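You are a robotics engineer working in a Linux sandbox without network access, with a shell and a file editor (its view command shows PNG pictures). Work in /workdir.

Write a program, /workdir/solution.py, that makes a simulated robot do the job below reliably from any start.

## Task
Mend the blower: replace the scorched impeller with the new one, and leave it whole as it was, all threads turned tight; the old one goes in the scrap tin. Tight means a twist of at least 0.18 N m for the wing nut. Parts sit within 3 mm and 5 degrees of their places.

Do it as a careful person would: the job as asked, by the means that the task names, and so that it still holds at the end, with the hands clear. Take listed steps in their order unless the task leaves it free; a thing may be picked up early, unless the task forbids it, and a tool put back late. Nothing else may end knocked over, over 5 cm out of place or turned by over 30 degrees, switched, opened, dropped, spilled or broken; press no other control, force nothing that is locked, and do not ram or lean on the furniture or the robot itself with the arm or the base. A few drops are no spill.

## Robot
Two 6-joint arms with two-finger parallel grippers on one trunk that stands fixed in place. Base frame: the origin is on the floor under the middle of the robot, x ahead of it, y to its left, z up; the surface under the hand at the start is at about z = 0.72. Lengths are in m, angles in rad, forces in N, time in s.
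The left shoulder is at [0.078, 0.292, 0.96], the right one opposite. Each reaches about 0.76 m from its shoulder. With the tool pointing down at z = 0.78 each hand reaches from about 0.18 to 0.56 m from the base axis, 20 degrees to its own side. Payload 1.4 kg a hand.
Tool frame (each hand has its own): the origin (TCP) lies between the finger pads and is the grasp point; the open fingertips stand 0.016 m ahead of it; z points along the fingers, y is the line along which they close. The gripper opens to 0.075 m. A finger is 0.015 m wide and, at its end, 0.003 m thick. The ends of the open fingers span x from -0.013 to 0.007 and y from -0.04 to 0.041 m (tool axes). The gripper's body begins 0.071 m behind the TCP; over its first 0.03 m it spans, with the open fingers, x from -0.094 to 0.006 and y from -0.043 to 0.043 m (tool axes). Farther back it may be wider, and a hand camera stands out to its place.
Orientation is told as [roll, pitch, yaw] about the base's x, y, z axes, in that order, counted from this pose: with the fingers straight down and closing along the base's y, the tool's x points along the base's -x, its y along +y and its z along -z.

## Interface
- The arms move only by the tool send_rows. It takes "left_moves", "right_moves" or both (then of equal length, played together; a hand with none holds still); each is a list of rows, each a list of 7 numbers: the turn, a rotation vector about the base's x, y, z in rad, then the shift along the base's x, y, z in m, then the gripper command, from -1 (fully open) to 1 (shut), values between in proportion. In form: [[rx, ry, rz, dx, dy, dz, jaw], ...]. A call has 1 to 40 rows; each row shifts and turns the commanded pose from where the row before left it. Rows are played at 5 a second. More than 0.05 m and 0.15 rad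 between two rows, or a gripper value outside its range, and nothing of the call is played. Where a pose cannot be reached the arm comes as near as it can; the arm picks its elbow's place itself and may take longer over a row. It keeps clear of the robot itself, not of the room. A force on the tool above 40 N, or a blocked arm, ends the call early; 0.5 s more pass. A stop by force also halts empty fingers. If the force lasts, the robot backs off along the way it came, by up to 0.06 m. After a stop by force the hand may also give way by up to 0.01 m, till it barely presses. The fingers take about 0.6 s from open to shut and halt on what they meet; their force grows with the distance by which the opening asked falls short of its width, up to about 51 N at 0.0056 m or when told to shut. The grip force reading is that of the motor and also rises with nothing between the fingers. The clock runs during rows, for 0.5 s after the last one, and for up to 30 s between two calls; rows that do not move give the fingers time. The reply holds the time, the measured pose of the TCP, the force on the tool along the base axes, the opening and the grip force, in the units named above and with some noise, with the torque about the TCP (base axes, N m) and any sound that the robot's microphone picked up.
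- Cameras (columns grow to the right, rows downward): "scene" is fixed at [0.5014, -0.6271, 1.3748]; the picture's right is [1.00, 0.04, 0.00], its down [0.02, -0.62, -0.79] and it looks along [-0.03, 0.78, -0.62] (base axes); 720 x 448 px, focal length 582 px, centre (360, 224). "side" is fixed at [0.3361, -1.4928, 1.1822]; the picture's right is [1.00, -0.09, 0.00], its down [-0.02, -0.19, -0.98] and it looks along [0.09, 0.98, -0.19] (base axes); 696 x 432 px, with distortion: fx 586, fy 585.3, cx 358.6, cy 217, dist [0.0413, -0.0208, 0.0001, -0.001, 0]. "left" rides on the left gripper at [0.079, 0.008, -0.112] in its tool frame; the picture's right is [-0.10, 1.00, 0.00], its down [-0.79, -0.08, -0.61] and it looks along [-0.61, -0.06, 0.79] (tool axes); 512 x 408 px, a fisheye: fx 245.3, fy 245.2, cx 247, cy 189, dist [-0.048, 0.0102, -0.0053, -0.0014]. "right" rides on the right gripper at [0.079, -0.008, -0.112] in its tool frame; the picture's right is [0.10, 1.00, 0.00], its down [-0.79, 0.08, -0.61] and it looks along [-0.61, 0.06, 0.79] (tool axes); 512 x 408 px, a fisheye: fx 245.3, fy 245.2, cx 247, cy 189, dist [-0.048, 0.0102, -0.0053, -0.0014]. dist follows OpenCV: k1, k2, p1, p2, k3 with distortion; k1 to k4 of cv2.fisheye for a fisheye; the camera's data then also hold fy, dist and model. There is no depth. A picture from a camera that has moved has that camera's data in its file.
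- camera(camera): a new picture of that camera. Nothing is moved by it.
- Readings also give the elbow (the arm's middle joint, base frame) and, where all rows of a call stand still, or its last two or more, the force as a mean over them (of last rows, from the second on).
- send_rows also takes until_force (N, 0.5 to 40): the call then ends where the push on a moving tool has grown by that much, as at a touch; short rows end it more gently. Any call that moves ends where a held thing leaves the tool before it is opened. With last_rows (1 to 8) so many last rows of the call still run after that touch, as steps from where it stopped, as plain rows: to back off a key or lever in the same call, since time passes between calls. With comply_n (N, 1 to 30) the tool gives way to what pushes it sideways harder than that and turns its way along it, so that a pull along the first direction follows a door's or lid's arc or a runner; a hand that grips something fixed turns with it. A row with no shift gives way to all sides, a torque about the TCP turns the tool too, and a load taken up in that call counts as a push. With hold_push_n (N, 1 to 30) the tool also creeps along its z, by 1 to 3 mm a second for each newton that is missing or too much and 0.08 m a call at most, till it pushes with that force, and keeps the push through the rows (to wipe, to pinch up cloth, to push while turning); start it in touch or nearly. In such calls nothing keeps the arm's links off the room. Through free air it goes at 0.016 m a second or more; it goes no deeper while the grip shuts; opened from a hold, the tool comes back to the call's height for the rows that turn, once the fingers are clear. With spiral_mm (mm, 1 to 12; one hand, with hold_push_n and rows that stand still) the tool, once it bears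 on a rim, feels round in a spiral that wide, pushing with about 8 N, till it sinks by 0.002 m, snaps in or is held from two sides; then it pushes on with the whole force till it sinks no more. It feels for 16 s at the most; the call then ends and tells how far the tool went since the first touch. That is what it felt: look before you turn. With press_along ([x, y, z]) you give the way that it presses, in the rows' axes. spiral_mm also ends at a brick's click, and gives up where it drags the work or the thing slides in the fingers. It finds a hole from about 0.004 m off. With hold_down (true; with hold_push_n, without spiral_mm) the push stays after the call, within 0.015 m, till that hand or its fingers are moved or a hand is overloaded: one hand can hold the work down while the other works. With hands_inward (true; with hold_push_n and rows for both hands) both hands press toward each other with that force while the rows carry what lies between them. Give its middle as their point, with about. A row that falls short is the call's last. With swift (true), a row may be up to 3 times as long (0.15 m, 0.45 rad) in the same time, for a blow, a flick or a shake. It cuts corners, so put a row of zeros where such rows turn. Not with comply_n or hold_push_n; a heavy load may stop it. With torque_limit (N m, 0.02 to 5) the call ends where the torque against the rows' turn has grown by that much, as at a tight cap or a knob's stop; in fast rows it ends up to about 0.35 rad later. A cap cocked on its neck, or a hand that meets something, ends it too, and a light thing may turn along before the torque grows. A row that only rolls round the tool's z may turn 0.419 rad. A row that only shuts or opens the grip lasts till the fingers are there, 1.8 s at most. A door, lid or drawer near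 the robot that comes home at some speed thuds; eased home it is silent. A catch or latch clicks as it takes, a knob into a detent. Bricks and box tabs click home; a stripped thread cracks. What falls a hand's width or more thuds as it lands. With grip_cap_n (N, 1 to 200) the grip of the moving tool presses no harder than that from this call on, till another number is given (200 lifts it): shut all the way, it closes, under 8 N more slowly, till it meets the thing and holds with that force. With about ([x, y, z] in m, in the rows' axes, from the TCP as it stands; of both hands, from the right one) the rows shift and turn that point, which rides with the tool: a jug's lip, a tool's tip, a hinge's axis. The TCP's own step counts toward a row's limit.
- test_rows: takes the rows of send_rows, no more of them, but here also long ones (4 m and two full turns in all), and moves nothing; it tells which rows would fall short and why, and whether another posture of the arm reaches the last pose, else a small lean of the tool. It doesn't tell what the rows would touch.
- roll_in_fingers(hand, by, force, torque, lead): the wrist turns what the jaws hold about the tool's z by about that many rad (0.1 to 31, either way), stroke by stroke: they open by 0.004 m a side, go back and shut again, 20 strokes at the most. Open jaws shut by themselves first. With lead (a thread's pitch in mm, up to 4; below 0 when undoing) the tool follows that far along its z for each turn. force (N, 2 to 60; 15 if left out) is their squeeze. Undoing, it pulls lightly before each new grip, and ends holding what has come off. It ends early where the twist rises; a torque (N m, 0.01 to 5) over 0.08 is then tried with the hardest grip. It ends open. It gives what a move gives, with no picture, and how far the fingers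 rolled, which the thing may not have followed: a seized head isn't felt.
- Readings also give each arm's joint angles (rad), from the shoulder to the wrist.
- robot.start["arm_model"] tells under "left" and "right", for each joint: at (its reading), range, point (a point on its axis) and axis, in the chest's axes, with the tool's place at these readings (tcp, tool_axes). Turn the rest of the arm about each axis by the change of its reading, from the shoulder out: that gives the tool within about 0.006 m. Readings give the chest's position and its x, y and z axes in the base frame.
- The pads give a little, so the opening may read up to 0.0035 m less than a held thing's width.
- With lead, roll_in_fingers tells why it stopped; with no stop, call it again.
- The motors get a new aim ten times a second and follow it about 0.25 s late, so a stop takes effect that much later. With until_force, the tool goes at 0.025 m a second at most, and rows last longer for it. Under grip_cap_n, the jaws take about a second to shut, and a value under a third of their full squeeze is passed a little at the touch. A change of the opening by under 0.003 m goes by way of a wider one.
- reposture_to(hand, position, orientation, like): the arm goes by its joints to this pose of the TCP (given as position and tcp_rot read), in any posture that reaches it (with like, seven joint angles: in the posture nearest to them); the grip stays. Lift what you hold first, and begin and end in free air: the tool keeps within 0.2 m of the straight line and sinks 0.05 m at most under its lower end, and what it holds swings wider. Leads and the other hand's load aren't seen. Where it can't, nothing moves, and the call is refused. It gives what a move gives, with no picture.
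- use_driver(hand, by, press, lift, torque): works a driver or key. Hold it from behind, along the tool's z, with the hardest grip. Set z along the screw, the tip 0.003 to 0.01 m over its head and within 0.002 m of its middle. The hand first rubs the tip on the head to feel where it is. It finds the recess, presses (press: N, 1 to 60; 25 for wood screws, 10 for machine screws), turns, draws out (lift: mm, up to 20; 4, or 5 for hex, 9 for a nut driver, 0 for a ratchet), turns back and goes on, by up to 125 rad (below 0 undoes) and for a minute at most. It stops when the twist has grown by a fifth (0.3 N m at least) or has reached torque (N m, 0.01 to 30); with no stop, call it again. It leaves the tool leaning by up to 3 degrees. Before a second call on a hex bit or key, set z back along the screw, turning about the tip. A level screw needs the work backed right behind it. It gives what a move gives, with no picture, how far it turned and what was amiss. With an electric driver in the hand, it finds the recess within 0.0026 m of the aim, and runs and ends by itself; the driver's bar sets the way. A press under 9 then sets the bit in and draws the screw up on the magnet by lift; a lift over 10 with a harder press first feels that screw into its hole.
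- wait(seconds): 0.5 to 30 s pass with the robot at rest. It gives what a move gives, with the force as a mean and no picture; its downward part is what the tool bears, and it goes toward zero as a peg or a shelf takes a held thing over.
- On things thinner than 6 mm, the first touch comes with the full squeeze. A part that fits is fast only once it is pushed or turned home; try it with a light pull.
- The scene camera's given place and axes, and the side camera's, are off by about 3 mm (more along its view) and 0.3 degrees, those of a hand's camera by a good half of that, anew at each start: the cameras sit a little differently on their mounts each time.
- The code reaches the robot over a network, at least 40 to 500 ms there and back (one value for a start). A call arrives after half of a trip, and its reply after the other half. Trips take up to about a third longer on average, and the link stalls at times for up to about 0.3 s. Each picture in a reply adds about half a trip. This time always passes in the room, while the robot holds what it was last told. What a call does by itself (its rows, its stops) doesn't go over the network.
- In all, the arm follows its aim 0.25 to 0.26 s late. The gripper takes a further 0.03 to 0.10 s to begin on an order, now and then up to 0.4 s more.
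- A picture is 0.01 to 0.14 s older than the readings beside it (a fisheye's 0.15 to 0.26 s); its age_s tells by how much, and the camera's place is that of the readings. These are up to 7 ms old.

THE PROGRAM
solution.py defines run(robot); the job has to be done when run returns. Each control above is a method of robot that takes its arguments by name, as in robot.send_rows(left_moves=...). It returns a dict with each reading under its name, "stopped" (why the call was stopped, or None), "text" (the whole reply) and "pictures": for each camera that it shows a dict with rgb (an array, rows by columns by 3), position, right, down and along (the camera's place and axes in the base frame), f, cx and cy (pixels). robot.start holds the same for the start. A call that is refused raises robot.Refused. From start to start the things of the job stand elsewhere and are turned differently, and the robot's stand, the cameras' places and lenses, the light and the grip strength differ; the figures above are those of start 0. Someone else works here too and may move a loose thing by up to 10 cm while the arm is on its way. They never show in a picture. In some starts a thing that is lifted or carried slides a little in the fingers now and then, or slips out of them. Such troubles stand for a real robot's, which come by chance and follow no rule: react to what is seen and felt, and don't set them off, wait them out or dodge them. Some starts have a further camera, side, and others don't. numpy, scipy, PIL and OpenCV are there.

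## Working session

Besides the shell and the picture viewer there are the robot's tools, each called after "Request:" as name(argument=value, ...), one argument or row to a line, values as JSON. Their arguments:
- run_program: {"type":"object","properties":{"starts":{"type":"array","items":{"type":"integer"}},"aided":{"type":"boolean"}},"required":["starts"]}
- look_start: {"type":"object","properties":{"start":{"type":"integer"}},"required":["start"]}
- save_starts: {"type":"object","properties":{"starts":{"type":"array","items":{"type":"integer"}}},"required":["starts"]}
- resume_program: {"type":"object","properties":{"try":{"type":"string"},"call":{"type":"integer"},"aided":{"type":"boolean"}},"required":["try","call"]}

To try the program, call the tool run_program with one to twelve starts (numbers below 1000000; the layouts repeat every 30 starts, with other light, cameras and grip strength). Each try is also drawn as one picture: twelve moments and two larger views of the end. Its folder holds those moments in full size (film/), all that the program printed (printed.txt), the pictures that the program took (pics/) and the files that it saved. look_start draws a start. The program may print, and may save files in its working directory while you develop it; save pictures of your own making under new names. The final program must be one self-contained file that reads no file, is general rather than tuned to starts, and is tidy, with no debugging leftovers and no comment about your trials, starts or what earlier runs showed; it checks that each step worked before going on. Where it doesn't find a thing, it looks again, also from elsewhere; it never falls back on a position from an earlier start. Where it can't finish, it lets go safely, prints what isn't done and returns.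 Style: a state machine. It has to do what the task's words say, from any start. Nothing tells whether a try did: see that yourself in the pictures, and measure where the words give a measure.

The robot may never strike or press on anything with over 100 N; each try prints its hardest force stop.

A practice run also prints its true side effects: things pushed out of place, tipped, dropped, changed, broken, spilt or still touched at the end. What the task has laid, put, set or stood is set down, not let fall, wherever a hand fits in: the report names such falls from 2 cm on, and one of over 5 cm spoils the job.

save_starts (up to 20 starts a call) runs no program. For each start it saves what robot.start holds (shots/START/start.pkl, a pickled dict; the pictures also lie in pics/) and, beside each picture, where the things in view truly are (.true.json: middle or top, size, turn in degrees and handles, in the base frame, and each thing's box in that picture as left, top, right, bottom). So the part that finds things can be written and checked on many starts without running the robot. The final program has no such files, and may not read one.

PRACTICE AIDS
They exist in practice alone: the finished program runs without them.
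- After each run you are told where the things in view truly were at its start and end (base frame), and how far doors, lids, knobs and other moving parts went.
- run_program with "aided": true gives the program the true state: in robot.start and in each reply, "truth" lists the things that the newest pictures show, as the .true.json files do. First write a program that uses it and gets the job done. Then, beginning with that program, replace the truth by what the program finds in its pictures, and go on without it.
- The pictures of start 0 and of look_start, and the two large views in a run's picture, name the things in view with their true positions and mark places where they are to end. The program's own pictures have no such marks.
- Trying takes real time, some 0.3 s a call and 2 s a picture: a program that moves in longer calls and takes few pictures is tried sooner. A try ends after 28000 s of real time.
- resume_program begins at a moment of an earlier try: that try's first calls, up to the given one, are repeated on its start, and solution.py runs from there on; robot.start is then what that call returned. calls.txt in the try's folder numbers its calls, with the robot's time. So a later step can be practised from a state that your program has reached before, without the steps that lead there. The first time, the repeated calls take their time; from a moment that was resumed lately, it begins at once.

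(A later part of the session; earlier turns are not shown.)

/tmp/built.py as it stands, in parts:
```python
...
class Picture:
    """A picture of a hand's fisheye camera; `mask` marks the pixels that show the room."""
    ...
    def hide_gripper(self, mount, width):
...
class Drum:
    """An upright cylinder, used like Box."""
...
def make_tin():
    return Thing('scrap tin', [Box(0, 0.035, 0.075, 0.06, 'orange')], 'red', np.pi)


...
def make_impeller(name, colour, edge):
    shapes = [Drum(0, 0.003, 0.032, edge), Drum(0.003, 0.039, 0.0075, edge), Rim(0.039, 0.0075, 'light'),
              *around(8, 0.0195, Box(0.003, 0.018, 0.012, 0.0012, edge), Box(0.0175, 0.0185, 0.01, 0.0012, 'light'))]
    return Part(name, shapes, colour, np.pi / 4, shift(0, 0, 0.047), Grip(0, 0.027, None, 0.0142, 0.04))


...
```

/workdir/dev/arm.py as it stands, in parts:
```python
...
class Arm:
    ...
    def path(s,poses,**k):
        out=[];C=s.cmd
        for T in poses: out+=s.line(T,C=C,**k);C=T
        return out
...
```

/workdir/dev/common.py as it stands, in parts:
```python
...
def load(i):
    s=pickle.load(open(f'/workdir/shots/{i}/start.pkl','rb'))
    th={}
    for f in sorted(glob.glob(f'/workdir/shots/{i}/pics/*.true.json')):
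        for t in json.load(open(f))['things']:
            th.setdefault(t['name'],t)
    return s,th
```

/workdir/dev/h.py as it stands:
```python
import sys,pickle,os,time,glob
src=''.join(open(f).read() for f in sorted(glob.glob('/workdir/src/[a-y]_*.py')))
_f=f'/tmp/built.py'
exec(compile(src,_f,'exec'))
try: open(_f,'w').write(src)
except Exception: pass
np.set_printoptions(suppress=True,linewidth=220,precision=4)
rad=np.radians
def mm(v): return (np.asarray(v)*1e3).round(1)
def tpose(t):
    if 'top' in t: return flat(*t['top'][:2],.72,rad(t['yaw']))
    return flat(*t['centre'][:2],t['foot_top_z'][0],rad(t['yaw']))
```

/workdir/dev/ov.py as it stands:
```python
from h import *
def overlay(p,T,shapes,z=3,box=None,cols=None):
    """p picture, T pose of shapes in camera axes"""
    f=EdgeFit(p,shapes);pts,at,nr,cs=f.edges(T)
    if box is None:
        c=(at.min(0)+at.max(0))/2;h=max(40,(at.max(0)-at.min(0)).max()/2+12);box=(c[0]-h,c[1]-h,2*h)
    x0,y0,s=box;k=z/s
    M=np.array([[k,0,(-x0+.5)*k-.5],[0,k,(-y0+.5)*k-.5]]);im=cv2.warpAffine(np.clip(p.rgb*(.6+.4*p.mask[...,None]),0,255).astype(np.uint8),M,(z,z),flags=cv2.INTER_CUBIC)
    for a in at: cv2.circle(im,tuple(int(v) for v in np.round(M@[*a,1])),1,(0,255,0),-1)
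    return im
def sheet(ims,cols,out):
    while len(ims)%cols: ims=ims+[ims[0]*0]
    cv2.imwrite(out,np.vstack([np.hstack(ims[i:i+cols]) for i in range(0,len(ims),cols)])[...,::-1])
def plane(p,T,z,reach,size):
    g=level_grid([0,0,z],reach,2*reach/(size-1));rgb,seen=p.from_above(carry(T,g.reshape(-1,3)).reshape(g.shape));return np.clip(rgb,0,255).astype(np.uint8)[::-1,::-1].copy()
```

View /tmp/m.png

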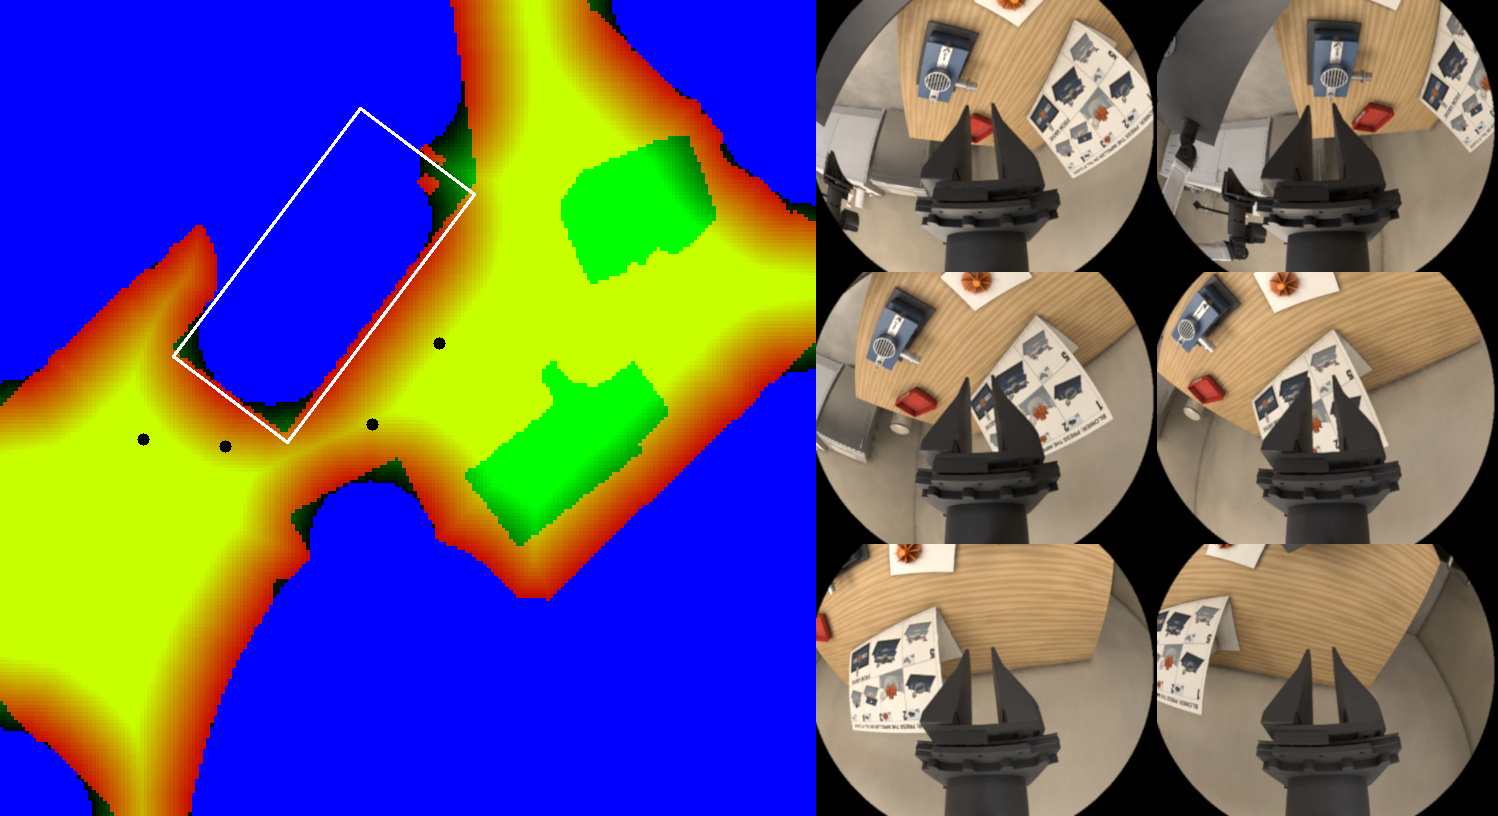

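```bash
cd /workdir/dev; cat >> ov.py <<'E'
def lookpic(f):
    L=pickle.load(open(f,'rb'));p=Picture(dict(L['meta'],rgb=cv2.imdecode(L['png'],1)),L['gains']);p.hide_gripper(L['seat'],L['width']);p.pose=L['pose'];return p,L
def looks(d,lo=0,hi=1e9): return [n for n in sorted(int(os.path.basename(f)[:-4]) for f in glob.glob(d+'/looks/*.pkl')) if lo<=n<=hi]
E
cat > t7.py <<'E'
from ov import *
d='../runs/019_start8/looks/';ims=[]
new=make_impeller('n','orange','orange')
for n in (455,465):
    p,L=lookpic(d+f'{n}.pkl');T=[x[2] for x in L['parts'] if x[0]=='new impeller'][0];ims.append(overlay(p,T,new.shapes,500))
    print([t for t in L['truth'] if t['name'] in('impeller','scrap tin')])
for n in (430,):
    p,L=lookpic(d+f'{n}.pkl');T=[x[2] for x in L['parts'] if x[0]=='scrap tin'][0];ims.append(overlay(p,inv(p.pose)@T,make_tin().shapes,500))
p,L=lookpic(d+'599.pkl');ims.append(overlay(p,[x[2] for x in L['parts'] if x[1]=='held'][0],[Drum(0,.009,.007,'any'),Box(.004,.018,.017,.002,'any')],500))
p,L=lookpic(d+'597.pkl');ims.append(overlay(p,[x[2] for x in L['parts'] if x[1]=='held'][0],[Drum(0,.009,.007,'any'),Box(.004,.018,.017,.002,'any')],500))
p,L=lookpic(d+'503.pkl');ims.append(overlay(p,inv(p.pose)@L['B']@new.home,new.shapes,500))
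sheet(ims,3,'/tmp/m.png')
E
python t7.py
```

```text
[{'name': 'impeller', 'centre': [0.272, 0.285, 0.795], 'size': [0.064, 0.064, 0.039], 'yaw': 74.0, 'tilt': 1, 'foot_top_z': [0.774, 0.815]}, {'name': 'scrap tin', 'top': [0.657, -0.036, 0.724], 'size': [0.144, 0.114], 'yaw': -68.0}]
[{'name': 'impeller', 'centre': [0.34, 0.056, 0.812], 'size': [0.064, 0.064, 0.039], 'yaw': 39.0, 'tilt': 1, 'foot_top_z': [0.792, 0.832]}, {'name': 'scrap tin', 'top': [0.657, -0.036, 0.724], 'size': [0.144, 0.114], 'yaw': -68.0}, {'name': 'scrap tin', 'centre': [0.657, -0.036, 0.737], 'size': [0.15, 0.12, 0.035], 'yaw': -68.0, 'tilt': 0, 'foot_top_z': [0.72, 0.755]}]
```

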